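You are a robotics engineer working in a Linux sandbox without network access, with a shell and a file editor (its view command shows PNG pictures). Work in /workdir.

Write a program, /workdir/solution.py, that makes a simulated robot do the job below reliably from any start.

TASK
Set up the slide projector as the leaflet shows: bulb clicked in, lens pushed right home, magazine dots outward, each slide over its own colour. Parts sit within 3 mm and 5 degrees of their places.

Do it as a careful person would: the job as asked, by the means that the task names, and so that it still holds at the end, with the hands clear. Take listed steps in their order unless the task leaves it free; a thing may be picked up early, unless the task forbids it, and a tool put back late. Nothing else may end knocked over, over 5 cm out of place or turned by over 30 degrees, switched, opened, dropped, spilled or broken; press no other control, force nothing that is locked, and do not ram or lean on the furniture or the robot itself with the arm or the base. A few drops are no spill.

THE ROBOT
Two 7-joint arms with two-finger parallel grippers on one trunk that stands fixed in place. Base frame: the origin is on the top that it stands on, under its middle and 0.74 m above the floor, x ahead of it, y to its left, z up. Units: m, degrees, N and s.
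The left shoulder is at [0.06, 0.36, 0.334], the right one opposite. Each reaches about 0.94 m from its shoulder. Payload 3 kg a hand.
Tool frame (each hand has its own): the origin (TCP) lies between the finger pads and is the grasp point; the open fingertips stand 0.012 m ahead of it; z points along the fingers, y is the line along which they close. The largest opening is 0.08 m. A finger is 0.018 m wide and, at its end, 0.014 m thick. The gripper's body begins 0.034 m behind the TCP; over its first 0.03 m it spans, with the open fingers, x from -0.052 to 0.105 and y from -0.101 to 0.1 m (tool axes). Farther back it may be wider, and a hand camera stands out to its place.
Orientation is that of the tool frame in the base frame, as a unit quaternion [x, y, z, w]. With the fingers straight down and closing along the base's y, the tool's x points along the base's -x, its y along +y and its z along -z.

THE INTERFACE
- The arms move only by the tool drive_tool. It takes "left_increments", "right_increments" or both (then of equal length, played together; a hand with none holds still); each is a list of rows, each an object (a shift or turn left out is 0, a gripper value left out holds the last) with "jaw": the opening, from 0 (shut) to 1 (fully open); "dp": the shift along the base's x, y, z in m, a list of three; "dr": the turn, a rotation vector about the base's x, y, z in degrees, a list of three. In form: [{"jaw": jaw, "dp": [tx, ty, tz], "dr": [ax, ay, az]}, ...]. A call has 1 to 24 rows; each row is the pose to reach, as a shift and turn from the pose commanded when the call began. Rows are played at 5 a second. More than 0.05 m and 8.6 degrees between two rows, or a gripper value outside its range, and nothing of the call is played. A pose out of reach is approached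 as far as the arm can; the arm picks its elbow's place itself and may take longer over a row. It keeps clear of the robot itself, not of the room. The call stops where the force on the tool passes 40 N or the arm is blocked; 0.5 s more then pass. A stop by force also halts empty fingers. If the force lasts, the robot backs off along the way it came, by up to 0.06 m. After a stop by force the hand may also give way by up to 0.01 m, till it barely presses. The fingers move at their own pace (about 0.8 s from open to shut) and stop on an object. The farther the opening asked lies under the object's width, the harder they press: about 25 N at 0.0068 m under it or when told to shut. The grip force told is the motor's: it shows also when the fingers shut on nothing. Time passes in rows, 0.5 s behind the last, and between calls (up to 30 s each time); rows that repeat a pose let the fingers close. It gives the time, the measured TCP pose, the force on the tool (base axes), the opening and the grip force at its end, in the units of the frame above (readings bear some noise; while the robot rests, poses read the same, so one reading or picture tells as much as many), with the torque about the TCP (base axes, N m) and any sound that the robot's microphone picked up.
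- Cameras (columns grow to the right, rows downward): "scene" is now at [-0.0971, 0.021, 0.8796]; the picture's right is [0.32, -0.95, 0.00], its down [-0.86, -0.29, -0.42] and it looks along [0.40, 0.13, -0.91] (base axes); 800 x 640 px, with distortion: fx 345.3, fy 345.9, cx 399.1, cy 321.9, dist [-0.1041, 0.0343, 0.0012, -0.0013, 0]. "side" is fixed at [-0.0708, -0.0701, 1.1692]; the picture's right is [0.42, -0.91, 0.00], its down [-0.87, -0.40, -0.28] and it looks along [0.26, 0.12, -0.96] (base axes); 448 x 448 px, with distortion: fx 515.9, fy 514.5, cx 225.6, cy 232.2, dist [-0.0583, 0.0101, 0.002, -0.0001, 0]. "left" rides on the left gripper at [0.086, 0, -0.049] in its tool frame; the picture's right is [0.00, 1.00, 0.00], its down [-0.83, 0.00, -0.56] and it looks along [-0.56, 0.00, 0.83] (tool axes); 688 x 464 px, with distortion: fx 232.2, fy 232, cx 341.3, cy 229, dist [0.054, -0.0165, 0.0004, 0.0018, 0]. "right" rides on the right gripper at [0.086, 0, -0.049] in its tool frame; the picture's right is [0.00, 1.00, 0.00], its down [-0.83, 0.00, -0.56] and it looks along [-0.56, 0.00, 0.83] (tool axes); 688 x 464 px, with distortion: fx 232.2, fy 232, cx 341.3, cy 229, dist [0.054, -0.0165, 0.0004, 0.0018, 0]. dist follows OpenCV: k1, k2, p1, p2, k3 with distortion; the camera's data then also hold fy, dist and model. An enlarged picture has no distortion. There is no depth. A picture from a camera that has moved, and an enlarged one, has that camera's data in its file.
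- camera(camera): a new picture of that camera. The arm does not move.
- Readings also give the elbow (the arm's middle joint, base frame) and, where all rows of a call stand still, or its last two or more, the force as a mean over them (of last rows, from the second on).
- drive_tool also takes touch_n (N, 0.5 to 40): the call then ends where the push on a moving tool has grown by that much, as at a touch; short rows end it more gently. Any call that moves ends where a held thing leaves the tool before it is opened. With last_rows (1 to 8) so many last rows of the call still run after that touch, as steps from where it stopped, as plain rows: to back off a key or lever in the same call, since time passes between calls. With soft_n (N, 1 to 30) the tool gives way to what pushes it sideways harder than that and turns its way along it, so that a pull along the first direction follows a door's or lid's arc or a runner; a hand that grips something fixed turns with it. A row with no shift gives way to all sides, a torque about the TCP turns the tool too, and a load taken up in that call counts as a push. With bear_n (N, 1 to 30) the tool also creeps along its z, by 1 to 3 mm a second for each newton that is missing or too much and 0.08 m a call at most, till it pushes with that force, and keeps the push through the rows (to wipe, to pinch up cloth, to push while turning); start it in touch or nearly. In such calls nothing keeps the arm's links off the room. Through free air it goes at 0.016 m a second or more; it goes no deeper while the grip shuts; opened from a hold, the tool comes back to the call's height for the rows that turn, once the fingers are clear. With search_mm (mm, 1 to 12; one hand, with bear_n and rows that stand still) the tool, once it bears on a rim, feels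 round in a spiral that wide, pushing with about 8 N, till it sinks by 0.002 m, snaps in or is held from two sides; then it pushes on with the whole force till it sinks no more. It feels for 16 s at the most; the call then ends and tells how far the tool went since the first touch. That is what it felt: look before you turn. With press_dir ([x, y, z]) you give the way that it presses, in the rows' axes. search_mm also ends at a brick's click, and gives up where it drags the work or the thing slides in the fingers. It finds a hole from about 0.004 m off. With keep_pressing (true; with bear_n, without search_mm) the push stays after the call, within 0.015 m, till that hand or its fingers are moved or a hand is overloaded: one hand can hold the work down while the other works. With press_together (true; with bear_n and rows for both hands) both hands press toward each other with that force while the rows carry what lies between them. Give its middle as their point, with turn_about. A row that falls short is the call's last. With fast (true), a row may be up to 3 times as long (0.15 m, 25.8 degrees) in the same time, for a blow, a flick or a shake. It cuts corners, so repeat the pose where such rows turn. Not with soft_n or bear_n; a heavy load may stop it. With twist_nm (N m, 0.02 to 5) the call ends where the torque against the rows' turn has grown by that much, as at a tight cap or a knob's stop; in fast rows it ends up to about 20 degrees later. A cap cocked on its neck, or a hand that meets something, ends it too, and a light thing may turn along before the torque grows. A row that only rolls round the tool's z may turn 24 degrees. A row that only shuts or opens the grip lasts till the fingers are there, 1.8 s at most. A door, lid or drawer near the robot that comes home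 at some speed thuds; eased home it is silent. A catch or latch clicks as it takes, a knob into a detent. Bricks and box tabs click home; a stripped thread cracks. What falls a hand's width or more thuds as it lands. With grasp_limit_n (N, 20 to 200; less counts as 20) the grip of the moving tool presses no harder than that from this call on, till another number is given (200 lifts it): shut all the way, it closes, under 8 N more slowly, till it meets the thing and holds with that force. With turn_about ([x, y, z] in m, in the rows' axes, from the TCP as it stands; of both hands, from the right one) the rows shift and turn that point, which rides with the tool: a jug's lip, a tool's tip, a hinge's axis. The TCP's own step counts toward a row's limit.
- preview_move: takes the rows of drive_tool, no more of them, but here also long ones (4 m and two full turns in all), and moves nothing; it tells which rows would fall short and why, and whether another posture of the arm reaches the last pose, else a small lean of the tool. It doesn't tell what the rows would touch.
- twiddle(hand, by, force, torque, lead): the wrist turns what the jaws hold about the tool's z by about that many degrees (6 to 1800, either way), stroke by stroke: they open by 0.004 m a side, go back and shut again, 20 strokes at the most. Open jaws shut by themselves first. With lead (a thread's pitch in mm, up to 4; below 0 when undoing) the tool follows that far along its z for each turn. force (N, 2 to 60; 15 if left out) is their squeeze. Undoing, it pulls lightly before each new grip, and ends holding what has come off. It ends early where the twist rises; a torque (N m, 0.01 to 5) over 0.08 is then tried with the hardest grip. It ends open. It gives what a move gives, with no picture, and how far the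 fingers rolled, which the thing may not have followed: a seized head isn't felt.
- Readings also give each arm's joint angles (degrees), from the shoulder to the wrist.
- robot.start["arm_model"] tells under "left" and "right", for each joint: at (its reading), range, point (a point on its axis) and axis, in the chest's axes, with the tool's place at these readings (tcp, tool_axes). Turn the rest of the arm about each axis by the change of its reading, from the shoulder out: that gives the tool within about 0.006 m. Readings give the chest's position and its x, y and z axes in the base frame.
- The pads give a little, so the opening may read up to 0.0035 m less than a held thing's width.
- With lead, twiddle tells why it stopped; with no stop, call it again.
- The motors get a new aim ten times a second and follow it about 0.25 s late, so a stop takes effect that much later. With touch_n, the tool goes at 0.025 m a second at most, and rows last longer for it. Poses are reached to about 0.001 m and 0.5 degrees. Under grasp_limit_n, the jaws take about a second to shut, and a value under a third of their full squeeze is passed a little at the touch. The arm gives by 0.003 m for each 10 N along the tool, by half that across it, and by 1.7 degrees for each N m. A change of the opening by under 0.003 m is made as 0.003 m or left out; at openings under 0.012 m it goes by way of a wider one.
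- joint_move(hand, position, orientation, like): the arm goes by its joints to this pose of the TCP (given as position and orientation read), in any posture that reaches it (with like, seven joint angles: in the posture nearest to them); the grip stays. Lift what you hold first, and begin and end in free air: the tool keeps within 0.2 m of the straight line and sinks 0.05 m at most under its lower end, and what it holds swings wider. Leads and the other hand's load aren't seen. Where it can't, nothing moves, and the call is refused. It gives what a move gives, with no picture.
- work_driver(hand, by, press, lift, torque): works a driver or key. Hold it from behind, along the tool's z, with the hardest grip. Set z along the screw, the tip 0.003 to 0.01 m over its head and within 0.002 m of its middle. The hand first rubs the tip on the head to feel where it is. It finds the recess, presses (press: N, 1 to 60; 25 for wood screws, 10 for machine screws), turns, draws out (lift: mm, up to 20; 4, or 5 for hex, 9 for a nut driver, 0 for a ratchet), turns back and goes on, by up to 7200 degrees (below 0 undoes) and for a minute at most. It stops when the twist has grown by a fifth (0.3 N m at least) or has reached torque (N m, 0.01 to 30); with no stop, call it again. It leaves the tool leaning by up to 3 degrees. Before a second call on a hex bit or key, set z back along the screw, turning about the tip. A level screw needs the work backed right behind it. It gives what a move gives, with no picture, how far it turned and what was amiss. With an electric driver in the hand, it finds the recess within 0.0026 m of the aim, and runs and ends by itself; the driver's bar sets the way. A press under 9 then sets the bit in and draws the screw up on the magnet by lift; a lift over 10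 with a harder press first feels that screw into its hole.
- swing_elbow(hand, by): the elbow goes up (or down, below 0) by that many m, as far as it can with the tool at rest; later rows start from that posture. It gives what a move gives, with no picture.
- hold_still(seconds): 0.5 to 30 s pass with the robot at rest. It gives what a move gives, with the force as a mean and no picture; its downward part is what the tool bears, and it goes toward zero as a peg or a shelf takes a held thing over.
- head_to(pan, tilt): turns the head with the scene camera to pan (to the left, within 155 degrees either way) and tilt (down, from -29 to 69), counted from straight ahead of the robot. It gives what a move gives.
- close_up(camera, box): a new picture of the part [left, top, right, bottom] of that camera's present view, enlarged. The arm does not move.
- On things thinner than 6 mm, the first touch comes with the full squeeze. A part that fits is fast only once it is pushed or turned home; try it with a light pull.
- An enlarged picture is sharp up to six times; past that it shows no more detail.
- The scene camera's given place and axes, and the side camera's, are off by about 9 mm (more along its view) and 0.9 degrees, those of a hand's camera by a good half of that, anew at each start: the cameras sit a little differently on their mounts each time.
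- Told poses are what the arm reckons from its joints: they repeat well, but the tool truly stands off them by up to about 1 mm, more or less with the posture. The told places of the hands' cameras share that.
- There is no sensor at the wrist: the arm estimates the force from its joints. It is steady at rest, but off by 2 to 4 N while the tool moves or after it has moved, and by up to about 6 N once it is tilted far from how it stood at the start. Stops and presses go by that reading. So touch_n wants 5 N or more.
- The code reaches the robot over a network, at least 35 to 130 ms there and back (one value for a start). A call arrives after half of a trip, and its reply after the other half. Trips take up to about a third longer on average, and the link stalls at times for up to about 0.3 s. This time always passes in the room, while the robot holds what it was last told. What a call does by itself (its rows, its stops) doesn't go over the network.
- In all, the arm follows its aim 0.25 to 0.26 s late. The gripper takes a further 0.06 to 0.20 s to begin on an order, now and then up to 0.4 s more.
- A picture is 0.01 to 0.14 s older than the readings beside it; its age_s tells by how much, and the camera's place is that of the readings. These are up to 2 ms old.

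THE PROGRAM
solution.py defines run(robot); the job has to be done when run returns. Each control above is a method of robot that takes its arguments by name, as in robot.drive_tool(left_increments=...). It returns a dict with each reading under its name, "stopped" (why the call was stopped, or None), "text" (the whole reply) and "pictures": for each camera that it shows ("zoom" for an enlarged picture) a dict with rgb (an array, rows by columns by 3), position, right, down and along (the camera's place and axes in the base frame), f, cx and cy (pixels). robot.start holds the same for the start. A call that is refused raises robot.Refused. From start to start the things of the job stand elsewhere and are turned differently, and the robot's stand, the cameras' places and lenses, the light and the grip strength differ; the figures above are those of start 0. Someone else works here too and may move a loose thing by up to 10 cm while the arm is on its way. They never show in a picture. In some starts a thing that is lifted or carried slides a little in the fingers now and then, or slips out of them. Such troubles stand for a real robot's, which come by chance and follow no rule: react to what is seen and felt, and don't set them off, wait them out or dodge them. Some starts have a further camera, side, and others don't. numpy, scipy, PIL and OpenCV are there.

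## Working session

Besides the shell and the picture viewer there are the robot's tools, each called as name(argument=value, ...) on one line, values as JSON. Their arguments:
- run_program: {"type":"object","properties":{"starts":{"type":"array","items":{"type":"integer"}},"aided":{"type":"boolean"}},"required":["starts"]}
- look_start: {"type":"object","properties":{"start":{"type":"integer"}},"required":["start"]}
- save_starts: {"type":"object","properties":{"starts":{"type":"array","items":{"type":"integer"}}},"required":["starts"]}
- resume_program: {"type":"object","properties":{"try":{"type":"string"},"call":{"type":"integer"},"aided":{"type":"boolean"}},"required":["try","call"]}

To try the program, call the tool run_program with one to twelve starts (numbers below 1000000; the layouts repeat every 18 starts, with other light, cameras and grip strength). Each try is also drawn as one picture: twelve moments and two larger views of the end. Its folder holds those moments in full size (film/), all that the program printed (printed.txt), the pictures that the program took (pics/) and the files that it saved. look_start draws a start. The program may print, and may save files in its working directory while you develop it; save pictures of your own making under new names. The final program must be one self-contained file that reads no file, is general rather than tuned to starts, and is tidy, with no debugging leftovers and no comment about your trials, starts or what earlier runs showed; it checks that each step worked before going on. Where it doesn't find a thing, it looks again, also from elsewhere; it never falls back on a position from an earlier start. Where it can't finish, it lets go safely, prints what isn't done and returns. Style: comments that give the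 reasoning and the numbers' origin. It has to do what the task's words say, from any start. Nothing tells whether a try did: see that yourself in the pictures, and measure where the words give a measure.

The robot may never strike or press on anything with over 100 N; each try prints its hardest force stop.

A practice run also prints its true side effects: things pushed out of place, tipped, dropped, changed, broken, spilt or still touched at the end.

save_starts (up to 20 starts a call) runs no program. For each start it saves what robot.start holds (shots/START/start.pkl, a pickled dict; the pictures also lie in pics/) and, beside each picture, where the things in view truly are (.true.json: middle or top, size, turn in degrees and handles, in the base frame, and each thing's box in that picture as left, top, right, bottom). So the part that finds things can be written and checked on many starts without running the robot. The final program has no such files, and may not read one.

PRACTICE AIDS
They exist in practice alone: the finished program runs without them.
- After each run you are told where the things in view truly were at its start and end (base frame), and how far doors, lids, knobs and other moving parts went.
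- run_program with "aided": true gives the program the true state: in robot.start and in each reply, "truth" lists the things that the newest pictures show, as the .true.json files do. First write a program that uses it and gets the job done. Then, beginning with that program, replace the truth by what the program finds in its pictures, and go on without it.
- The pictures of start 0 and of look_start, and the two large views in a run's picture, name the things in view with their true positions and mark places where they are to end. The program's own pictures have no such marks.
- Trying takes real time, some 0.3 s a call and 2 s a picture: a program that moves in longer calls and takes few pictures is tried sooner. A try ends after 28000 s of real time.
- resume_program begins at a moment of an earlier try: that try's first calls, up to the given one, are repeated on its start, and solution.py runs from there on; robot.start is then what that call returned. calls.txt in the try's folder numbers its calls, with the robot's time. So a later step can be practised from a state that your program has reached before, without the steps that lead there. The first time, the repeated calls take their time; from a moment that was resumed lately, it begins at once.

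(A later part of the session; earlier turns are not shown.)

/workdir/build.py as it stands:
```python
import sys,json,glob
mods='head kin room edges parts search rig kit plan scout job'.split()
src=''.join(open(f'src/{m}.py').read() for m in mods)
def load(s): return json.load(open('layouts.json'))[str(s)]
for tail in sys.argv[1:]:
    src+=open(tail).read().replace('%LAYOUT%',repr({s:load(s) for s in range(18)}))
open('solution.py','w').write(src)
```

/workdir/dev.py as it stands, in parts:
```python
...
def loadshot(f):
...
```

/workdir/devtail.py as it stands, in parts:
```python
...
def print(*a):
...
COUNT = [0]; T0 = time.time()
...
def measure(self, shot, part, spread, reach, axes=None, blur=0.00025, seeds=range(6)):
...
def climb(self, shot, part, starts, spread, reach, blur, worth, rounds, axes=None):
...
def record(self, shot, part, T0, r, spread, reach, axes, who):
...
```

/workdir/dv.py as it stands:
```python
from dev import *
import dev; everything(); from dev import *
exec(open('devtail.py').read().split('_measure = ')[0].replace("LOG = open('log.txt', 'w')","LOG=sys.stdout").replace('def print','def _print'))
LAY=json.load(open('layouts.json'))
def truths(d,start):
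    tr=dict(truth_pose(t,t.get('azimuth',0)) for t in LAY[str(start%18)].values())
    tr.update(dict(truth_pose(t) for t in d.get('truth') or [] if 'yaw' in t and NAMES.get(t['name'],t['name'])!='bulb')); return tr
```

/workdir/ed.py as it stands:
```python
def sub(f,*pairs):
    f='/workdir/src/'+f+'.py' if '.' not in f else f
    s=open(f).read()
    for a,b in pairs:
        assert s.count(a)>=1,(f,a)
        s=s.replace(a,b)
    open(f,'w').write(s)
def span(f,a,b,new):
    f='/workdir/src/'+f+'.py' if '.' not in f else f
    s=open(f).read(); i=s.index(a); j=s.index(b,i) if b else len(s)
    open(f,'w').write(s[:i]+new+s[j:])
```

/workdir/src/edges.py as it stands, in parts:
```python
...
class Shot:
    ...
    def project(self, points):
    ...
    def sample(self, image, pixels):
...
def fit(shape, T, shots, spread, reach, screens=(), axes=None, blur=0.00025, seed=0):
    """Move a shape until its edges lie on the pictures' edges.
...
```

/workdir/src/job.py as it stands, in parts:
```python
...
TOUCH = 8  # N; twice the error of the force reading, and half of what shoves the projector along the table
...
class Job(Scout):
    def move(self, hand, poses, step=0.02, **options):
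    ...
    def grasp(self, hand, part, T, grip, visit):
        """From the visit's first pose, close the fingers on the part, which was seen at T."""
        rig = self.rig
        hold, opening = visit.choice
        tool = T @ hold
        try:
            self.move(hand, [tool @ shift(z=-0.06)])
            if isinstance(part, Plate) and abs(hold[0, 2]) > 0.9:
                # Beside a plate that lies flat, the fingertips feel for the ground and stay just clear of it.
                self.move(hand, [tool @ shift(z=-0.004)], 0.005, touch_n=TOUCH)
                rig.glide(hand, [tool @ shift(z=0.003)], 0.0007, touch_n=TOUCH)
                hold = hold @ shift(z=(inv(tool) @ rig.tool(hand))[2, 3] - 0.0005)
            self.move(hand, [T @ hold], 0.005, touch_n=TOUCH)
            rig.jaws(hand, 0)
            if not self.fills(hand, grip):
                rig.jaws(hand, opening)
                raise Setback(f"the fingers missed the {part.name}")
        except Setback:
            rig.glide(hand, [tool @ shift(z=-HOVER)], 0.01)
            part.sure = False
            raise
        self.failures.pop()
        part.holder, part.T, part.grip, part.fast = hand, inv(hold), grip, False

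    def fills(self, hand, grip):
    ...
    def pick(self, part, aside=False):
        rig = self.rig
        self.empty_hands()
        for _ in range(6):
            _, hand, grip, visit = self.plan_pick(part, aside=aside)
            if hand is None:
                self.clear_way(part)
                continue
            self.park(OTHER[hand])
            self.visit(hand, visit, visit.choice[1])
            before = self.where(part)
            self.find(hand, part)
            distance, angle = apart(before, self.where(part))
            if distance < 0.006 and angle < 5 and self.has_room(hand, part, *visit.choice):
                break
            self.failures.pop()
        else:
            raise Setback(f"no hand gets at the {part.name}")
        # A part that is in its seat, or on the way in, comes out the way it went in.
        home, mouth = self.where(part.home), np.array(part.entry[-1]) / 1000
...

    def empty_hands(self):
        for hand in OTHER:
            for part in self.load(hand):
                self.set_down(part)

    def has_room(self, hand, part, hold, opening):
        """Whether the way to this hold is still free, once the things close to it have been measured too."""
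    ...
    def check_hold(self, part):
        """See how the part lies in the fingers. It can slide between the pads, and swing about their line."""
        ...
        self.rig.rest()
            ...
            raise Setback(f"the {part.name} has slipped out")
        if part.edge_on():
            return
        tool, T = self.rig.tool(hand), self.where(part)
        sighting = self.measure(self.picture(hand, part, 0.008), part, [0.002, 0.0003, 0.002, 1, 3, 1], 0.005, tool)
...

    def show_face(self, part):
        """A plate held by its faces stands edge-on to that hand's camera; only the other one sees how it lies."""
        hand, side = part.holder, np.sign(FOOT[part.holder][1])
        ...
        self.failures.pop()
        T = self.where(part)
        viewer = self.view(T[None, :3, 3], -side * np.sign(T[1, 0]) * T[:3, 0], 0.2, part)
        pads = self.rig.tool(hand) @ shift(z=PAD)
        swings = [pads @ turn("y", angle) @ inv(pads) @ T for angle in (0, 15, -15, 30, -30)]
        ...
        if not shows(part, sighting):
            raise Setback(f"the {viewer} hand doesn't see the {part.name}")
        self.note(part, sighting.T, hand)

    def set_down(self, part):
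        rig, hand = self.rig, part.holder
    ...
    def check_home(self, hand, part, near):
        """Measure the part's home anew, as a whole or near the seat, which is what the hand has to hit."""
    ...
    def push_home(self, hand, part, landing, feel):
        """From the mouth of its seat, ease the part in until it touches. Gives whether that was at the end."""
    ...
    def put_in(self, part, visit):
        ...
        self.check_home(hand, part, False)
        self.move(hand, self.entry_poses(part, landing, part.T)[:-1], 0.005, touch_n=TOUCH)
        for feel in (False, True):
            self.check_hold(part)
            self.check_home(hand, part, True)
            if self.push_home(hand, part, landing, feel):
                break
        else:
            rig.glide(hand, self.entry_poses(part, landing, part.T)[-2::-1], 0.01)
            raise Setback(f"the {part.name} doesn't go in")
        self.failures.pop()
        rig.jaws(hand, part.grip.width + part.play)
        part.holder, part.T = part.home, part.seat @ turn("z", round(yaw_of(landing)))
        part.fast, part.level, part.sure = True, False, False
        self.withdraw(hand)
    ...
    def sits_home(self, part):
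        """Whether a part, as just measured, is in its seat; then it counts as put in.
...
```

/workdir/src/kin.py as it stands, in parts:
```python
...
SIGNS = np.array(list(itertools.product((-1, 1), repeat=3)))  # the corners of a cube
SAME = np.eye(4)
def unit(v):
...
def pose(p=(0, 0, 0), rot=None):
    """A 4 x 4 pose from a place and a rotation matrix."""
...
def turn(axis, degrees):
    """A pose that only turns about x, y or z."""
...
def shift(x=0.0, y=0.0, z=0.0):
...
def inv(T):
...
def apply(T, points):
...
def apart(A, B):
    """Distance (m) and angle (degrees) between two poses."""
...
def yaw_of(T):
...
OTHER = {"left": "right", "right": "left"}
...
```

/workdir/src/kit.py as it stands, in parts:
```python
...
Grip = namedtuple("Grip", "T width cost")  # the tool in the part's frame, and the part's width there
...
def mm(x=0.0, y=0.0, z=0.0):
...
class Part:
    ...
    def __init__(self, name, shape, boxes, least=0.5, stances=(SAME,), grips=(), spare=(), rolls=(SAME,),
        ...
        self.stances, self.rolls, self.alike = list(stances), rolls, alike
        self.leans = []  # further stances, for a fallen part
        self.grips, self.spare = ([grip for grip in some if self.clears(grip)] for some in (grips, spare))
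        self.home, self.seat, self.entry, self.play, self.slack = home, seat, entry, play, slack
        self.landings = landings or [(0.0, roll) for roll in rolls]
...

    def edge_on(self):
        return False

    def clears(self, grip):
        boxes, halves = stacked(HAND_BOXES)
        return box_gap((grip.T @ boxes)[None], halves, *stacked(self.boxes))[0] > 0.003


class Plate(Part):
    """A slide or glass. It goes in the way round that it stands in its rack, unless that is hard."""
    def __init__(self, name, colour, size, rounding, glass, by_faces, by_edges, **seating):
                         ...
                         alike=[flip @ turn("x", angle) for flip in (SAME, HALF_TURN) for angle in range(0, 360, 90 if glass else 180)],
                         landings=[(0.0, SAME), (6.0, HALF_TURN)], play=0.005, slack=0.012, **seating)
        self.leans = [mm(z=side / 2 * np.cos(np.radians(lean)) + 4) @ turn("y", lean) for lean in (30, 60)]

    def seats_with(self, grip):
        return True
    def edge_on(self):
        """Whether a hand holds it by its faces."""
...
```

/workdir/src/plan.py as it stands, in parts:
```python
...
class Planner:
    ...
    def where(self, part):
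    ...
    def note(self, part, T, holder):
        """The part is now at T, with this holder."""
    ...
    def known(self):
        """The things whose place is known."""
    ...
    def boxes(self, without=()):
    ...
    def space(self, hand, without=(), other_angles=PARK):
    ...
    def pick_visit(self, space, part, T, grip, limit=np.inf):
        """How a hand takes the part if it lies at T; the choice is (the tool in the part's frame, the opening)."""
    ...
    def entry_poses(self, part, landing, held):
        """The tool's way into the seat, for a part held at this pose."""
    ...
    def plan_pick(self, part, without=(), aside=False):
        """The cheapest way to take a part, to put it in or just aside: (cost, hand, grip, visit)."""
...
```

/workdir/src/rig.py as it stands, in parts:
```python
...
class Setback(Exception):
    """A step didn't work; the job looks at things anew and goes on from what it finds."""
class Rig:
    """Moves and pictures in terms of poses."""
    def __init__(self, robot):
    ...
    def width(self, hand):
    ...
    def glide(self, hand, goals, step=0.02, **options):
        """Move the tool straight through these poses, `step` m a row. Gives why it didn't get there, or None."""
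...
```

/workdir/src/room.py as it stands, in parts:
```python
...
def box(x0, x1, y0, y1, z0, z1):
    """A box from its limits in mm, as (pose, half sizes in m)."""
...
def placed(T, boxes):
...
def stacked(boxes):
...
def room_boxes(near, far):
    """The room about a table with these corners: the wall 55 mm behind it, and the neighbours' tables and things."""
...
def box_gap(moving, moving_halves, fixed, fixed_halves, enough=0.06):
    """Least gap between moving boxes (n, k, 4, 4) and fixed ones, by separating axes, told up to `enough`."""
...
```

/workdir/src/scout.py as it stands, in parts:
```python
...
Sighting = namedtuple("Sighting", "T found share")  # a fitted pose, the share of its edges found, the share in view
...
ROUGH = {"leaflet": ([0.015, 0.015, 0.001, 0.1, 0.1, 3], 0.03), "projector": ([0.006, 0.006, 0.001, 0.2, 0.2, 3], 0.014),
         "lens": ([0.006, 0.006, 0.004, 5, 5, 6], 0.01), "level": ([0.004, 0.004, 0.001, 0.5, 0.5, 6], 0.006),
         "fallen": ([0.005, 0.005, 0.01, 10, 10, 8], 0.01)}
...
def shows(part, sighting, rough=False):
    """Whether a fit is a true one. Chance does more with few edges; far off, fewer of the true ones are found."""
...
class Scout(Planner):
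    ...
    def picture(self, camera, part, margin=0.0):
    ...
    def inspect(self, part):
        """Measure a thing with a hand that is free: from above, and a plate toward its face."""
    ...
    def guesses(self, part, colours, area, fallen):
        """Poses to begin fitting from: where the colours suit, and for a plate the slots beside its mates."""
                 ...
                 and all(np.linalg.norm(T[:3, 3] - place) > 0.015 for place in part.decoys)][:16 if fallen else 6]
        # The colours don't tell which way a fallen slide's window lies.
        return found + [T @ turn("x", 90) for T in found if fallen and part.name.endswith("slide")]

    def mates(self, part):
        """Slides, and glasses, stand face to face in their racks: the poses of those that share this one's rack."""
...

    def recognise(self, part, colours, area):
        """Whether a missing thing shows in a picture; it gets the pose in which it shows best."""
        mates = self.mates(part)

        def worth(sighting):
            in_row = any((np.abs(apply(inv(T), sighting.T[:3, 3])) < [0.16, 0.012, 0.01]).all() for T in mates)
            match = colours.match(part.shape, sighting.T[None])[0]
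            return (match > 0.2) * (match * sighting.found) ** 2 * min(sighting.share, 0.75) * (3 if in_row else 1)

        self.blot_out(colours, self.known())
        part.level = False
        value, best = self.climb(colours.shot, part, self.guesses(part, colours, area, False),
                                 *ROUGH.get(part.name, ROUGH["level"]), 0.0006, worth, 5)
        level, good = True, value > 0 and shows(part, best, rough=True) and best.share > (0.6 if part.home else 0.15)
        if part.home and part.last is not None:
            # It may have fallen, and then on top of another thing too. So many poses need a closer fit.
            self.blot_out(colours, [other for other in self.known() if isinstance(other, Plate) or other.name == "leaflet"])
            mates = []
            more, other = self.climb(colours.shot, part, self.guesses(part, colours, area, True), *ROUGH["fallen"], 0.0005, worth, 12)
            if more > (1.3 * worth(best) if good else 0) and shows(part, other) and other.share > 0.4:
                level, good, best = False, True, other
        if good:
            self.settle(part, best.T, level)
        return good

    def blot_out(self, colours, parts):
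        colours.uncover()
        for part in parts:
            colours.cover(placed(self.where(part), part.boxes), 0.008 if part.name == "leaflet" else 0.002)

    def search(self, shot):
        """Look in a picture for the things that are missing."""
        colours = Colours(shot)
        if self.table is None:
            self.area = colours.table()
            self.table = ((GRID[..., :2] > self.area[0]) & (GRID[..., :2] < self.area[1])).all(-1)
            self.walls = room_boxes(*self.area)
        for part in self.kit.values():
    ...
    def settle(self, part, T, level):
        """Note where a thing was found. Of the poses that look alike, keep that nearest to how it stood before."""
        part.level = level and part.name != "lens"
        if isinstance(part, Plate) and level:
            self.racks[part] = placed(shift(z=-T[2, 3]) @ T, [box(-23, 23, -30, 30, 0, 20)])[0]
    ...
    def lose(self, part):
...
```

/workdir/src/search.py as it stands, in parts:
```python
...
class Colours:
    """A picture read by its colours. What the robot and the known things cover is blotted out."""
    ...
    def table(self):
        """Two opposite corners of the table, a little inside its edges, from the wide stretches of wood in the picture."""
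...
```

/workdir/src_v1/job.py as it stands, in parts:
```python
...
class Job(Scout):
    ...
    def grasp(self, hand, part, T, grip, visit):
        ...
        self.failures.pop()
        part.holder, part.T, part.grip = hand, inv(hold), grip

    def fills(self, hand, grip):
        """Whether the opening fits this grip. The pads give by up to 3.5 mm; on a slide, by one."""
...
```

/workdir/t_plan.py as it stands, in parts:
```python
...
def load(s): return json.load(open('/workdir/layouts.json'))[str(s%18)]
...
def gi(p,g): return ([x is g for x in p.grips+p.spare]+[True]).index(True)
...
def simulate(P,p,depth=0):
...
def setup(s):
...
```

```bash
cd /workdir; cat t_plan.py; cat src/search.py; sed -n 1,20p dev.py
```

```text
from dev import *
for f in ('rig','kit','plan'): exec(open(f'/workdir/src/{f}.py').read())
NAMES={'slide projector':'projector','condenser lens':'condenser','lamp house cover':'cover','projection lens':'lens','slide magazine':'magazine','projector bulb':'bulb'}
def truth_pose(t,bulb_yaw=0):
    n=NAMES.get(t['name'],t['name']); c=np.array(t['centre']); T=pose(c)@turn('z',t['yaw'])
    if n=='bulb': return n,pose(c)@turn('z',bulb_yaw)@turn('y',90) if t['tilt']>45 else pose(c)
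    if n=='lens': return n,T@turn('y',90)
    if n in('condenser','heat filter') or n.endswith(' slide'): return n,T
    return n,T@shift(z=-t['size'][2]/2)
def load(s): return json.load(open('/workdir/layouts.json'))[str(s%18)]
class FakeRig:
    def __init__(s): s.q={h:PARK for h in OTHER}; s.w={h:.08 for h in OTHER}
    def angles(s,h): return s.q[h]
    def width(s,h): return s.w[h]
    def tool(s,h): return tool_pose(h,s.q[h])
def gi(p,g): return ([x is g for x in p.grips+p.spare]+[True]).index(True)
def take(P,p,h,g,v): p.holder,p.T,p.grip=h,inv(v.choice[0]),g; P.rig.w[h]=g.width; P.rig.q[h]=follow(h,v.angles,v.poses[-1])[0]
def rest(P,p):
    t=time.time(); v=P.plan_rest(p); P.rig.q[p.holder]=PARK; P.rig.w[p.holder]=.08
    if v.poses is None: return ' NO REST'
    p.holder,p.T=None,v.choice
    return ' => rest %s c %.1f (%.1fs) '%(v.choice[:2,3].round(2),v.cost,time.time()-t)
def simulate(P,p,depth=0):
    t=time.time(); c,h,g,v=P.plan_pick(p)
    if h is None:
        out='BLOCKED %.1fs'%(time.time()-t)
        for o in sorted([o for o in P.steps if o.holder is None and o is not p and not isinstance(o,Plate)],key=lambda o:apart(o.T,p.T)[0])[:2]:
            if depth==0 and P.plan_pick(p,[o])[1]:
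                c,h,g,v=P.plan_pick(o,aside=True)
                if h:
                    take(P,o,h,g,v); out+=' move '+o.name+rest(P,o); c,o2=simulate(P,p,1); return 50+c,out+o2
        return 99,out+' NO PICK'
    out='%-5s g%d%s w%.0f pick %.1f tot %.1f (%.1fs)'%(h,gi(p,g),'s'*(gi(p,g)>=len(p.grips)),g.width*1000,v.cost,c,time.time()-t)
    take(P,p,h,g,v)
    for _ in range(3):
        sv=P.seat_visit(p.holder,p,p.T,p.grip.width) if isinstance(p,Plate) or gi(p,g)<len(p.grips) else NOWHERE
        if not isinstance(p,Plate):
            if sv.cost<=RELAY_COST or depth>1: break
            out+=rest(P,p)
            if p.holder: return 99,out
            return 20+c,out+simulate(P,p,depth+1)[1]
        if sv.cost<9: break
        t=time.time(); c2,g,give,tk=P.plan_handover(p)
        if sv.cost<HANDOVER_COST+c2: break
        if g is None: c=99; out+=' NO HANDOVER'; break
        out+=' -> g%d c %.1f give %.1f take %.1f (%.1fs)'%(gi(p,g),c2,give.cost,tk.cost,time.time()-t)
        P.rig.q[p.holder]=PARK; take(P,p,OTHER[p.holder],g,tk)
    P.rig.q[p.holder]=PARK
    return c,out+' seat %.1f'%sv.cost+(' FLIP' if sv.poses and isinstance(p,Plate) and sv.choice[0,0]<0 else '')
def setup(s):
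    P=Planner(FakeRig()); th=load(s)
    for t in th.values():
        n,T=truth_pose(t,t.get('azimuth',0))
        if n in P.kit: P.kit[n].T=T
    for p in P.steps:
        if isinstance(p,Plate): P.racks[p]=placed(shift(z=-p.T[2,3])@p.T,[box(-23,23,-30,30,0,20)])[0]
    P.bare=np.array(list(itertools.product(np.arange(0.1,0.66,0.03),np.arange(-0.58,0.59,0.03))))
    return P,th
if __name__=='__main__':
  thr=float(os.environ.get('THR',0))
  for s in map(int,sys.argv[1:]):
    P,th=setup(s)
    print('==',s,'proj',th['slide projector']['centre'][:2],th['slide projector']['yaw'])
    todo=P.steps[:int(os.environ.get('N',11))]
    while todo:
        p=todo[0]
        if P.steps.index(p)<int(os.environ.get('FROM',0)): todo.remove(p); p.holder,p.T=p.home,p.seat; continue
        if 'slide' in p.name:
            cs=[]
            for q in todo:
                cs.append(P.plan_pick(q)[0])
                if cs[-1]<10: break
            p=todo[int(np.argmin(cs))]
        todo.remove(p)
        c,out=simulate(P,p)
        if c>thr: print('  %-12s'%p.name,out,flush=True)
        p.holder,p.T=p.home,p.seat


# ---------------------------------------------------------------- finding things by their colours
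WOOD = np.float32([140, 98, 66])  # each picture is balanced so that the table shows this colour
# Brightness, warmth and greenness of each colour in such pictures, and how widely each of them scatters.
PAINTS = {"wood": (4.65, 0.69, 0.02, 0.35, 0.13, 0.05), "pine": (4.95, 0.64, 0.045, 0.18, 0.1, 0.05),
          "hole": (4.1, 0.65, 0.03, 0.35, 0.25, 0.08), "enamel": (4.9, 0.03, 0.04, 0.35, 0.12, 0.06),
          "black": (4.1, 0.17, 0, 0.3, 0.2, 0.06), "steel": (5.15, 0.2, 0.01, 0.55, 0.18, 0.06),
          "glass": (4.67, 0.25, 0.015, 0.45, 0.22, 0.06), "brass": (4.45, 1.08, 0.22, 0.6, 0.35, 0.12),
          "grey": (4.95, 0.26, 0.03, 0.4, 0.13, 0.06), "jade": (4.55, 0.03, 0.37, 0.4, 0.17, 0.13),
          "red": (4.35, 1.2, -0.42, 0.5, 0.35, 0.18), "white": (5.3, 0.23, 0.01, 0.35, 0.15, 0.06),
          "blue": (4.5, -0.6, -0.15, 0.5, 0.4, 0.15), "yellow": (4.8, 1.3, 0.36, 0.5, 0.4, 0.16),
          "green": (4.4, 0.22, 0.5, 0.5, 0.2, 0.18)}
VIVID = ("red", "blue", "yellow", "green")  # close to, these look purer still
RIVALS = {"green": "jade", "jade": "green", "white": "grey", "grey": "white"}  # these are easily mistaken
BALL = unit([v for v in itertools.product((-1, 0, 1), repeat=3) if any(v)])  # points all round a unit ball


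class Colours:
    """A picture read by its colours. What the robot and the known things cover is blotted out."""

    def __init__(self, shot):
        self.shot, self.maps = shot, {}
        pixels = shot.rgb[::4, ::4].reshape(-1, 3).astype(np.float32)
        r, g, b = np.log(pixels + 5).T
        wood = (r - b > 0.45) & (r - b < 1.2) & (abs(g - (r + b) / 2) < 0.12)
        gain = WOOD / np.median(pixels[wood], 0) if wood.mean() > 0.03 else 1.15
        r, g, b = np.moveaxis(np.log(cv2.GaussianBlur(shot.rgb.astype(np.float32), (0, 0), 0.7) * gain + 12), -1, 0)
        self.channels = np.dstack([(r + g + b) / 3, r - b, g - (r + b) / 2])
        self.covered = np.zeros(shot.rgb.shape[:2], np.uint8)
        self.uncover()

    def uncover(self):
        """Leave only the robot blotted out."""
        self.covered[:] = 0
        self.cover(self.shot.boxes + FRAME_BOXES)
        for *centre, radius in self.shot.balls:
            self.blot(centre + 1.15 * radius * BALL)

    def blot(self, points):
        if (apply(inv(self.shot.pose), points)[:, 2] > 0.01).any():
            pixels = np.clip(self.shot.project(points), -2e4, 2e4).astype(np.int32)
            cv2.fillConvexPoly(self.covered, cv2.convexHull(pixels), 1)

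    def cover(self, boxes, margin=0.001):
        for T, half in boxes:
            self.blot(apply(T, SIGNS * (half + margin)))

    def likeness(self, colour):
        """A map of how well the pixels match a colour, 0 to 1."""
        if colour not in self.maps:
            like = self.nearness(colour)
            self.maps[colour] = like * np.minimum(like / self.nearness(RIVALS[colour]), 1) if colour in RIVALS else like
        return self.maps[colour]

    def nearness(self, colour):
        middle, scatter = np.float32(PAINTS[colour]).reshape(2, 3)
        hue, channels = middle / scatter * np.float32([0, 1, 1]), self.channels / scatter
        if colour in VIVID:
            channels[..., 1:] /= np.maximum(channels @ hue / (hue @ hue), 1)[..., None]
        return 1 / (1 + np.square(np.square(channels - middle / scatter) @ np.ones(3, np.float32)) / 3)

    def table(self):
        """Two opposite corners of the table, a little inside its edges, from the wide stretches of wood in the picture."""
        wood = cv2.morphologyEx((cv2.blur(self.likeness("wood"), (9, 9)) > 0.4).astype(np.uint8), cv2.MORPH_OPEN, np.ones((35, 35)))
        _, labels, sizes, _ = cv2.connectedComponentsWithStats(wood)
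        wood &= (sizes[:, 4] > 0.05 * wood.sum())[labels]
        points = np.vstack([self.shot.on_level(np.argwhere(wood)[::50, ::-1], 0), *FOOT.values()])[:, :2]
        return np.maximum(points.min(0) + 0.025, [-0.03, -0.8]), np.minimum(points.max(0) - 0.025, [0.9, 0.8])

    def plain(self):
        """Where the picture shows wood with no more contrast than its grain has."""
        contrast = cv2.morphologyEx(self.channels[..., 0], cv2.MORPH_GRADIENT, np.ones((7, 7)))
        return (self.likeness("wood") > 0.3) & (contrast < 0.3) & (self.covered == 0)

    def shown(self, colour, points):
        """For each row of points, how well they show a colour. Where they are covered, that counts a little."""
        column, row = np.moveaxis(np.clip(self.shot.project(points), 0, self.shot.size - 1).round().astype(int), -1, 0)
        likeness = self.likeness(colour.split()[-1])[row, column]
        if colour.startswith("not "):
            return np.where(self.covered[row, column], np.maximum(1 - likeness, 0.7), 1 - likeness).mean(-1)
        return np.where(self.covered[row, column], 0.2 + 0.2 * likeness, likeness).mean(-1)

    def match(self, shape, poses):
        """How well a shape shows its colours at each of these poses."""
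        match = np.ones(len(poses))
        for colour, spots in shape.spots.items():
            alive = match > 0.1
            match[alive] *= self.shown(colour, spots @ poses[alive, :3, :3].transpose(0, 2, 1) + poses[alive, None, :3, 3])
        return match

    def candidates(self, shape, stance, area, most=5):
        """The poses in this stance, between these two corners of an area, that match best: (match, pose)."""
        def posed(places):
            poses = np.tile(SAME, (len(places), 1, 1))
            poses[:, :2, 3], poses[:, :3, :3] = places[:, :2], Rotation.from_rotvec(places[:, 2:] * Z).as_matrix()
            return poses @ stance

        colour, key = shape.key[0], apply(stance, shape.key[1])
        size = np.linalg.norm(np.vstack(list(shape.spots.values())), axis=1).max()
        step, yaws = min(size / 10, 0.015), np.radians(np.arange(0, 360, 10))
        seeds = self.shot.on_level(np.argwhere((self.likeness(colour) > 0.4) > self.covered)[:, ::-1], key[2])[:, :2]
        seeds = seeds[((seeds > area[0]) & (seeds < area[1])).all(1)]
        cells, index, counts = np.unique(np.round(seeds / step) @ [1, 1e4], return_inverse=True, return_counts=True)
        if not len(cells):
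            return []
        seeds = np.column_stack([np.bincount(index, seeds[:, i]) / counts for i in (0, 1)])
        yaws, seeds = np.tile(yaws, len(seeds)), np.repeat(seeds, len(yaws), 0)
        c, s = np.cos(yaws), np.sin(yaws)
        places = np.column_stack([seeds[:, 0] - c * key[0] + s * key[1], seeds[:, 1] - s * key[0] - c * key[1], yaws])
        match = np.concatenate([self.match(shape, posed(some)) for some in np.array_split(places, len(places) // 5000 + 1)])
        rng, found = np.random.default_rng(0), []
        while len(found) < most and match.max() > 0.14:
            best = places[np.argmax(match)]
            match[np.linalg.norm(places[:, :2] - best[:2], axis=1) < size / 2] = 0
            for narrow in (1, 0.6, 0.3):
                tries = best + np.vstack([O, rng.normal(size=(150, 3))]) * [step, step, 0.1] * narrow
                matches = self.match(shape, posed(tries))
                best = tries[np.argsort(-matches)[:8]].mean(0)
            found.append((matches.max(), posed(best[None])[0]))
        return found
import pickle,time,sys,json,glob,os
for f in ('head','kin','room','edges','parts','search'): exec(open(f'/workdir/src/{f}.py').read())
np.set_printoptions(precision=3,suppress=True,linewidth=200)
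def draw(shot,items,scale=1,gain=1.0):
    im=cv2.resize(np.clip(shot.rgb[...,::-1]*float(gain),0,255).astype(np.uint8),None,fx=scale,fy=scale,interpolation=cv2.INTER_CUBIC)
    for shape,T in items:
        m=Marks(shape,T,shot,0.001,most=5000)
        if not len(m.index): continue
        ag=m.agreement(np.zeros(len(m.index)),0.0005).max(1)
        for p,a in zip(m.pixels,ag):
            cv2.circle(im,tuple(((p+0.5)*scale*16-8).astype(int)),16,(0,255,0) if a>0.4 else (0,0,255),-1,cv2.LINE_AA,4)
    return im
def sheet(ims,cols,out='v/a.png',w=None):
    if w: ims=[cv2.resize(i,(w,int(i.shape[0]*w/i.shape[1])),interpolation=cv2.INTER_AREA) for i in ims]
    h=max(i.shape[0] for i in ims);w=max(i.shape[1] for i in ims)
    ims=[cv2.copyMakeBorder(i,0,h-i.shape[0],0,w-i.shape[1],cv2.BORDER_CONSTANT) for i in ims]
    while len(ims)%cols: ims.append(np.zeros_like(ims[0]))
    cv2.imwrite(out,np.vstack([np.hstack(ims[i:i+cols]) for i in range(0,len(ims),cols)]))
def loadshot(f):
    d=pickle.load(open(f,'rb')); s=Shot(dict(rgb=cv2.imdecode(d['jpg'],1),f=d['f'],cx=d['centre'][0],cy=d['centre'][1]),d['pose']); s.boxes,s.balls=d['boxes'],d['balls']; return s,d
```

```bash
cd /workdir; cat > t40.py <<'E'
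from t_plan import *
P,th=setup(2)
b=P.kit['bulb']; b.holder,b.T=b.home,b.seat
c=P.kit['condenser']; h=P.kit['heat filter']
print(simulate.__name__)
def tryit(tag):
    r=P.plan_pick(c); print(tag, r[0], r[1], gi(c,r[2]) if r[1] else None, r[3].cost if r[1] else None)
    for hand in OTHER:
        sp=P.space(hand,[c])
        print('  ',hand,[ (i,round(v.cost,1)) for i,g in enumerate(c.grips) for v in [P.pick_visit(sp,c,c.T,g)] if v.poses])
tryit('true')
for n,p in (('f001_heat_filter',h),('f002_condenser',c)):
    d=pickle.load(open(f'runs/027_start2/{n}.pkl','rb')); p.T=min((d['T']@s for s in p.alike),key=lambda T:apart(T,p.T)[1]); print(p.T)
    P.racks[p]=placed(shift(z=-p.T[2,3])@p.T,[box(-23,23,-30,30,0,20)])[0]
tryit('seen')
E
OMP_NUM_THREADS=1 python3 t40.py
```

```text
simulateTraceback (most recent call last):
  File "/workdir/t40.py", line 11, in <module>
    tryit('true')
    ~~~~~^^^^^^^^
  File "/workdir/t40.py", line 7, in tryit
    r=P.plan_pick(c); print(tag, r[0], r[1], gi(c,r[2]) if r[1] else None, r[3].cost if r[1] else None)
  File "<string>", line 173, in plan_pick
  File "<string>", line 121, in onward
  File "<string>", line 101, in seat_visit
AttributeError: 'FakeRig' object has no attribute 'mount'
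```

```bash
cd /workdir; python3 - <<'E'
s=open('t_plan.py').read()
s=s.replace("s.w={h:.08 for h in OTHER}","s.w={h:.08 for h in OTHER}; s.mount={h:shift(0.086,0,-0.049) for h in OTHER}")
open('t_plan.py','w').write(s)
E
OMP_NUM_THREADS=1 python3 t40.py
```

```text
simulate
true 9.889014879518015 left 33 3.2754912716478644
   left [(30, np.float64(8.9)), (31, np.float64(8.5)), (32, np.float64(4.1)), (33, np.float64(3.3))]
   right []
[[ 0.101  0.995  0.007  0.191]
 [-0.995  0.101 -0.     0.404]
 [-0.001 -0.007  1.     0.028]
 [ 0.     0.     0.     1.   ]]
[[ 0.1    0.995 -0.014  0.186]
 [-0.995  0.1    0.028  0.448]
 [ 0.029  0.011  1.     0.027]
 [ 0.     0.     0.     1.   ]]
seen 10.114243365678334 left 33 3.500719757808183
   left [(30, np.float64(9.0)), (31, np.float64(8.7)), (33, np.float64(3.5))]
   right []
```

```bash
cd /workdir; grep "survey ->" runs/027_start2/log.txt | sed -n '1p;3p'
```

```text
   survey -> leaflet [653 188   0]; projector [270 219   2] d2; cover [406 549   1] d2; magazine [ 508 -189    2] d3; lens [464  83  17] d8; red slide [168 -85  28] d1; blue slide [ 160 -120   27] d2; yellow slide [183 -12  28] d2; green slide [176 -49  29] d1; heat filter [191 404  28] d3; white slide [192  22  30] d1; condenser [186 448  27] d4; bulb [105 464  14] d2; lamp block [260 546   0] d1
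   survey -> leaflet [653 188   0]; projector [272 218  -1] d1; cover [406 549   1] d2; magazine [ 508 -189    2] d3; lens [464  83  17] d8; red slide [168 -85  28] d1; blue slide [ 160 -120   27] d2; yellow slide [183 -12  28] d2; green slide [176 -49  29] d1; heat filter [191 404  28] d3; white slide [192  22  30] d1; condenser [186 448  27] d4; lamp block [260 546   0] d1
```

```bash
cd /workdir; cat >> devtail.py <<'E'
def dumpstate(job, name):
    def ref(h): return h.name if isinstance(h, Part) else h
    parts = {n: dict(T=p.T, holder=ref(p.holder), grip=tuple(p.grip) if p.grip else None, gi=([g is p.grip for g in p.grips + p.spare] + [True]).index(True), level=p.level, sure=p.sure, fast=p.fast, last=p.last, decoys=p.decoys, seat=p.seat) for n, p in job.kit.items()}
    read = {k: v for k, v in job.rig.read.items() if k != 'pictures'}
    pickle.dump(dict(parts=parts, walls=job.walls, racks={p.name: b for p, b in job.racks.items()}, bare=job.bare, failures=job.failures, area=job.area, table=job.table, read=read, mount=job.rig.mount, head=job.rig.head), open(name, 'wb'))
JOB = [None]; _init = Job.__init__
def init(self, rig): _init(self, rig); JOB[0] = self
Job.__init__ = init
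def sinit(self, *a):
    Exception.__init__(self, *a)
    if JOB[0]: dumpstate(JOB[0], 's%03d.pkl' % COUNT[0])
Setback.__init__ = sinit
E
cat >> dv.py <<'E'
def loadstate(f):
    d=pickle.load(open(f,'rb')); rig=Rig.__new__(Rig); rig.read,rig.mount,rig.head=d['read'],d['mount'],d['head']; rig.rested=True
    J=Job(rig)
    for n,q in d['parts'].items():
        p=J.kit[n]
        for k in 'T level sure fast last decoys seat'.split(): setattr(p,k,q[k])
        p.holder=J.kit.get(q['holder'],q['holder'])
        if q['grip']: p.grip=(p.grips+p.spare+[Grip(*q['grip'])])[q['gi']]
    J.walls,J.bare,J.failures,J.area,J.table=d['walls'],d['bare'],d['failures'],d['area'],d['table']; J.racks={J.kit[n]:b for n,b in d['racks'].items()}
    return J
def gi(p,g): return ([x is g for x in p.grips+p.spare]+[True]).index(True)
E
cat > t41.py <<'E'
from dv import *
s,d=loadshot('runs/027_start2/o000.pkl'); print(Colours(s).table())
E
OMP_NUM_THREADS=1 python3 t41.py
cat >> t40.py <<'E'
P.walls=room_boxes((-0.03,-0.7),(0.76,0.7))
rng=np.random.default_rng(0); T0=c.T
for i in range(8):
    c.T=shift(*rng.normal(size=2)*0.002)@T0@turn('z',rng.normal()*2); tryit(i)
E
OMP_NUM_THREADS=1 python3 t40.py | tail -24
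```

```text
(array([-0.03 , -0.478]), array([0.75, 0.8 ]))
0 10.073337023601084 left 33 3.4598134157309333
   left [(30, np.float64(8.9)), (31, np.float64(8.6)), (33, np.float64(3.5))]
   right []
1 10.278563765416854 left 33 3.665040157546703
   left [(30, np.float64(9.2)), (31, np.float64(9.2)), (33, np.float64(3.7))]
   right []
2 9.884862299464213 left 33 3.2713386915940625
   left [(30, np.float64(8.9)), (31, np.float64(8.3)), (33, np.float64(3.3))]
   right []
3 10.370771643488638 left 33 3.7572480356184883
   left [(30, np.float64(9.3)), (31, np.float64(9.0)), (33, np.float64(3.8))]
   right []
4 11.059135756235555 left 33 4.445612148365406
   left [(30, np.float64(9.7)), (31, np.float64(10.2)), (33, np.float64(4.4))]
   right []
5 10.421903797154854 left 33 3.808380189284704
   left [(30, np.float64(9.4)), (31, np.float64(9.1)), (33, np.float64(3.8))]
   right []
6 9.92972782948978 left 33 3.3162042216196292
   left [(30, np.float64(8.8)), (31, np.float64(8.2)), (33, np.float64(3.3))]
   right []
7 10.368185413478638 left 33 3.754661805608488
   left [(30, np.float64(9.3)), (31, np.float64(8.9)), (33, np.float64(3.8))]
   right []
```

```bash
cd /workdir; cat > e1.py <<'E'
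from ed import *
sub('kit',
("""    def edge_on(self):
        return False

""","""    def edge_on(self):
        return False

    def levelled(self, T):
        \"\"\"The pose nearest to T in which it stands in its usual stance.\"\"\"
        stance = max((self.stances[0] @ same for same in (*self.alike, *self.rolls)), key=lambda S: S[2, :3] @ T[2, :3])
        return shift(*T[:2, 3]) @ turn("z", yaw_of(T @ inv(stance))) @ stance

"""),
("play=0.005, slack=0.012, **seating)","play=0.005, slack=0.004, **seating)"),
("""        self.leans = []  # further stances, for a fallen part
""","""        self.leans = []  # further stances, for a fallen part
        self.jams = [SAME]  # poses, relative to the seat, in which it may stick
"""),
("""for lean in (30, 60)]
""","""for lean in (30, 60)]
        self.jams += [mm(z=10) @ turn("x", swing) for swing in (20, -20, 45, -45, 70, -70)]
"""))
sub('scout',
("""        T = self.where(part)
        screens = self.screens(T[:3, 3], part)
        return max(""","""        T = part.levelled(part.T) if part.level and part.holder is None else self.where(part)
        screens = self.screens(T[:3, 3], part)
        return max("""),
("""        # The colours don't tell which way a fallen slide's window lies.
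        return found + [T @ turn("x", 90) for T in found if fallen and part.name.endswith("slide")]
""","""        if fallen and part.name.endswith("slide"):
            found += [T @ turn("x", 90) for T in found]  # the colours don't tell which way its window lies
        if fallen and part.home in self.known():
            found += [self.where(part.home) @ part.seat @ jam for jam in part.jams]
        return found
"""),
("""        mates = self.mates(part)

        def worth(sighting):
            in_row = any((np.abs(apply(inv(T), sighting.T[:3, 3])) < [0.16, 0.012, 0.01]).all() for T in mates)
            match = colours.match(part.shape, sighting.T[None])[0]
            return (match > 0.2) * (match * sighting.found) ** 2 * min(sighting.share, 0.75) * (3 if in_row else 1)

        self.blot_out(colours, self.known())
        part.level = False
""","""        mates, (boxes, halves) = self.mates(part), stacked(part.boxes)
        plates = [b for other in self.known() if isinstance(other, Plate) for b in placed(self.where(other), other.boxes)]

        def worth(sighting):
            in_row = any((np.abs(apply(inv(T), sighting.T[:3, 3])) < [0.16, 0.012, 0.01]).all() for T in mates)
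            match = colours.match(part.shape, sighting.T[None])[0]
            if match < 0.2 or plates and part.home and box_gap((sighting.T @ boxes)[None], halves, *stacked(plates))[0] < -0.004:
                return 0.0
            return (match * sighting.found) ** 2 * min(sighting.share, 0.75) * (3 if in_row else 1)

        self.blot_out(colours, self.known())
        part.level = part.name != "lens"
"""),
("""            mates = []
""","""            mates, part.level = [], False
"""))
sub('job',
("""        if part.edge_on():
            return
        tool, T""","""        if part.edge_on():
            return
        tool, T"""),
("""    def show_face(self, part):
""","""    def end_shows(self, plate):
        \"\"\"Whether a plate that stands edge-on to the hand's camera ends where it should, against a dark ground.\"\"\"
        shot, T = self.picture(plate.holder, plate, 0.008), self.where(plate)
        tips = apply(T, SIGNS * plate.boxes[0][1] * [0, 1, 1])
        tip = tips[np.argmin(shot.project(tips)[:, 1])]
        beyond = unit(np.cross(shot.pose[:3, 0], tip - shot.eye))
        along = np.arange(-0.005, 0.004, 0.0002)
        shown = shot.sample(shot.channels, shot.project(tip + along[:, None] * beyond))
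        ended = np.linalg.norm((shown - shown[:5].mean(0)) * [0.4, 1, 1], axis=1) > 0.25  # shade mustn't pass for the end
        return -0.0016 < along[np.argmax(ended)] < 0.0012

    def show_face(self, part):
"""),
("""            raise Setback(f"the {viewer} hand doesn't see the {part.name}")
        self.note(part, sighting.T, hand)
""","""            raise Setback(f"the {viewer} hand doesn't see the {part.name}")
        self.note(part, sighting.T, hand)
        part.sure = True
"""),
("""        part.holder, part.T, part.grip, part.fast = hand, inv(hold), grip, False
""","""        part.holder, part.T, part.grip = hand, inv(hold), grip
        part.sure = part.fast = False
"""),
("""        for feel in (False, True):
            self.check_hold(part)
            self.check_home(hand, part, True)
            if self.push_home(hand, part, landing, feel):
                break
        else:
            rig.glide(hand, self.entry_poses(part, landing, part.T)[-2::-1], 0.01)
            raise Setback(f"the {part.name} doesn't go in")
        self.failures.pop()
""","""        edge_on = part.edge_on()
        try:
            for feel in (False, True):
                self.check_hold(part)
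                if edge_on and (feel or not part.sure) and not self.end_shows(part):
                    raise Setback(f"the {part.name} seems to have slipped")
                self.check_home(hand, part, True)
                if self.push_home(hand, part, landing, feel):
                    break
            else:
                raise Setback(f"the {part.name} doesn't go in")
        except Setback:
            rig.glide(hand, way[::-1], 0.01)
            raise
        self.failures.pop()
"""),
("""        self.move(hand, self.entry_poses(part, landing, part.T)[:-1], 0.005, touch_n=TOUCH)
""","""        way = self.entry_poses(part, landing, part.T)[:-1]
        self.move(hand, way, 0.005, touch_n=TOUCH)
"""),
("""        self.check_home(hand, part, True)
        sighting = self.measure(self.picture(hand, part, 0.006), part, [0.002] * 3 + [2] * 3, 0.006)
        if not shows(part, sighting):
            raise Setback(f"the {part.name} doesn't show in its place")
        self.note(part, sighting.T, part.home)
        if not self.sits_home(part):
""","""        self.check_home(hand, part, True)
        if edge_on:
            self.inspect(part)
        else:
            sighting = self.measure(self.picture(hand, part, 0.006), part, [0.002] * 3 + [2] * 3, 0.006)
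            if not shows(part, sighting):
                raise Setback(f"the {part.name} doesn't show in its place")
            self.note(part, sighting.T, part.home)
        if not self.sits_home(part):
"""),
("""        if part.edge_on():
            self.show_face(part)""","""        if part.edge_on():
            self.show_face(part)"""))
E
python3 e1.py; grep -n "def yaw_of" -A3 src/kin.py
cat >> devtail.py <<'E'
_end = Job.end_shows
def end_shows(self, plate):
    pic = self.picture; box_ = []
    self.picture = lambda *a: box_.append(pic(*a)) or box_[-1]
    r = _end(self, plate); del self.picture
    shot, T = box_[0], self.where(plate)
    tips = apply(T, SIGNS * plate.boxes[0][1] * [0, 1, 1]); tip = tips[np.argmin(shot.project(tips)[:, 1])]
    beyond = unit(np.cross(shot.pose[:3, 0], tip - shot.eye)); along = np.arange(-0.005, 0.004, 0.0002)
    shown = shot.sample(shot.channels, shot.project(tip + along[:, None] * beyond)); d = np.linalg.norm((shown - shown[:5].mean(0)) * [0.4, 1, 1], axis=1)
    record(self, shot, plate, T, Sighting(T, 0, 0), None, None, None, 'end %s at %.1f max %.2f' % (r, 1000 * along[np.argmax(d > 0.25)], d.max()))
    return r
Job.end_shows = end_shows
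E
cat > t42.py <<'E'
from dv import *
# diamond recognition
J=Job.__new__(Job); Scout.__init__(J,None)
class R:
    pass
K=J.kit
K['projector'].T=shift(0.215,0.152)@turn('z',-6)
for n in ('f086_magazine',):
    s,d=loadshot(f'runs/027_start0/{n}.pkl'); Tm=d['T']
K['projector'].T=Tm@inv(K['magazine'].seat)
for p in J.steps: p.holder,p.T,p.sure=p.home,p.seat,True
b=K['blue slide']
for n in ('o087','f090_blue_slide','f093_blue_slide','f099_blue_slide','f109_blue_slide','f112_blue_slide','f115_blue_slide'):
    s,d=loadshot(f'runs/027_start0/{n}.pkl')
    b.holder,b.T=b.home,b.seat; J.lose(b); c=Colours(s); t=time.time()
    r=J.recognise(b,c,(b.last[:2,3]-.13,b.last[:2,3]+.13))
    if r:
        D=inv(b.last)@b.T; print(n,r,(D[:3,3]*1000).round(1),Rotation.from_matrix(D[:3,:3]).as_rotvec(degrees=True).round(1),J.measure(s,b,[.001]*3+[1]*3,.002)[1:],c.match(b.shape,b.T[None]),'%.1fs'%(time.time()-t))
    else: print(n,r)
E
OMP_NUM_THREADS=1 python3 t42.py
```

```text
59:def yaw_of(T):
60-    return np.degrees(np.arctan2(T[1, 0], T[0, 0]))
61-
62-
o087 True [-17.8 -15.4  74.2] [ -1.7 -30.8  -2.4] (np.float64(0.6186816964468329), np.float64(1.0)) [0.509] 6.7s
f090_blue_slide False
f093_blue_slide True [-6.4  0.4  0.9] [35.6  2.4 -1. ] (np.float64(0.7269393656971578), np.float64(0.6184971098265896)) [0.282] 4.2s
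f099_blue_slide True [-0.8 -6.5 17.4] [-47.8   1.7   0.6] (np.float64(0.7836614122740273), np.float64(0.7802197802197802)) [0.883] 3.5s
f109_blue_slide False
f112_blue_slide True [-0.9  0.1  6.7] [-57.4   0.2  -3.8] (np.float64(0.6343031153874968), np.float64(0.7022222222222222)) [0.622] 4.8s
f115_blue_slide True [-0.4 -2.5 11.7] [34.5  1.3 -0.8] (np.float64(0.7003079063783046), np.float64(0.7608695652173914)) [0.728] 4.4s
```

```bash
cd /workdir; cat > e1.py <<'E'
from ed import *
span('scout',"    def recognise(self, part, colours, area):","    def blot_out(",'''    def recognise(self, part, colours, area):
        """Whether a missing thing shows in a picture; it gets the pose in which it shows best."""
        mates, (boxes, halves) = self.mates(part), stacked(part.boxes)
        plates = [other for other in self.known() if isinstance(other, Plate)]
        table = [box(-1000, 1000, -1000, 1000, -100, 0)]
        ground, thin = stacked(table + self.boxes()), stacked(table + [placed(self.where(other), other.boxes)[0] for other in plates])

        def worth(sighting):
            match = colours.match(part.shape, sighting.T[None])[0]
            return (match > 0.2) * (match * sighting.found) ** 2 * min(sighting.share, 0.75)

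        def worth_standing(sighting):
            in_row = any((np.abs(apply(inv(T), sighting.T[:3, 3])) < [0.16, 0.012, 0.01]).all() for T in mates)
            return worth(sighting) * (3 if in_row else 1)

        def worth_fallen(sighting):
            """It has to rest on something, and can't lie in the table or right through a plate."""
            there = (sighting.T @ boxes)[None]
            return worth(sighting) * (box_gap(there, halves, *ground)[0] < 0.008 and box_gap(there, halves, *thin)[0] > -0.008)

        self.blot_out(colours, self.known())
        part.level = part.name != "lens"
        value, best = self.climb(colours.shot, part, self.guesses(part, colours, area, False),
                                 *ROUGH.get(part.name, ROUGH["level"]), 0.0006, worth_standing, 5)
        level, good = part.level, value > 0 and shows(part, best, rough=True) and best.share > (0.6 if part.home else 0.15)
        if part.home and part.last is not None:
            # It may have fallen, and then on top of another thing too. So many poses need a closer fit.
            self.blot_out(colours, plates + [other for other in self.known() if other.name == "leaflet"])
            part.level = False
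            more, other = self.climb(colours.shot, part, self.guesses(part, colours, area, True), *ROUGH["fallen"], 0.0005, worth_fallen, 12)
            if more > (1.3 * worth(best) if good else 0) and shows(part, other) and other.share > 0.4:
                level, good, best = False, True, other
        if good:
            self.settle(part, best.T, level)
        return good

''')
sub('scout',("""        part.level = level and part.name != "lens"
        if isinstance""","""        part.level = level
        if isinstance"""))
sub('job',("""        if part.edge_on():
            self.show_face(part)
        for _ in range(6):
            if part.holder not in OTHER:
                self.pick(part)
            self.check_hold(part)
""","""        for _ in range(6):
            if part.holder not in OTHER:
                self.pick(part)
            self.check_hold(part)
            if part.edge_on() and not (part.level or part.sure):
                self.show_face(part)
"""),
("""            for part in self.load(hand):
                if rig.width(hand) < 0.001:
""","""            for part in self.load(hand):
                part.level = part.sure = False
                if rig.width(hand) < 0.001:
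"""))
E
python3 e1.py; sed -i 's/^J=Job.__new__(Job); Scout.__init__(J,None)/J=Job(None)/' t42.py; OMP_NUM_THREADS=1 python3 t42.py; python3 build.py devtail.py
```

```text
o087 True [ 1.5 -5.9 15.9] [23.2 -8.4 -6.7] (np.float64(0.7949977773105662), np.float64(0.8478260869565217)) [0.405] 5.7s
f090_blue_slide True [-3.3 -0.3  6.2] [35.4  5.6 -2.6] (np.float64(0.5692212082205625), np.float64(0.6936416184971098)) [0.308] 6.4s
f093_blue_slide True [-5.7  0.3  1.8] [35.4  2.8 -0.9] (np.float64(0.7302785233397376), np.float64(0.6271676300578035)) [0.283] 5.3s
f099_blue_slide True [-0.8 -6.5 17.4] [-47.8   1.7   0.6] (np.float64(0.7836614122740273), np.float64(0.7802197802197802)) [0.883] 4.6s
f109_blue_slide True [-70.1 -34.6 -42.4] [-80.8   5.4  64.3] (np.float64(0.6673535493549784), np.float64(0.417910447761194)) [0.327] 5.3s
f112_blue_slide True [ 2.8 -8.3 14.3] [-65.8  -2.8 -11.4] (np.float64(0.8729631264842383), np.float64(0.680327868852459)) [0.505] 5.0s
f115_blue_slide True [-0.4 -2.5 11.7] [34.5  1.3 -0.8] (np.float64(0.7003079063783046), np.float64(0.7608695652173914)) [0.728] 5.3s
```

```bash
cd /workdir; sed -i 's/\*thin)\[0\] > -0.008/*thin)[0] > -0.005/' src/scout.py; python3 build.py devtail.py
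```

```text
(no output)
```

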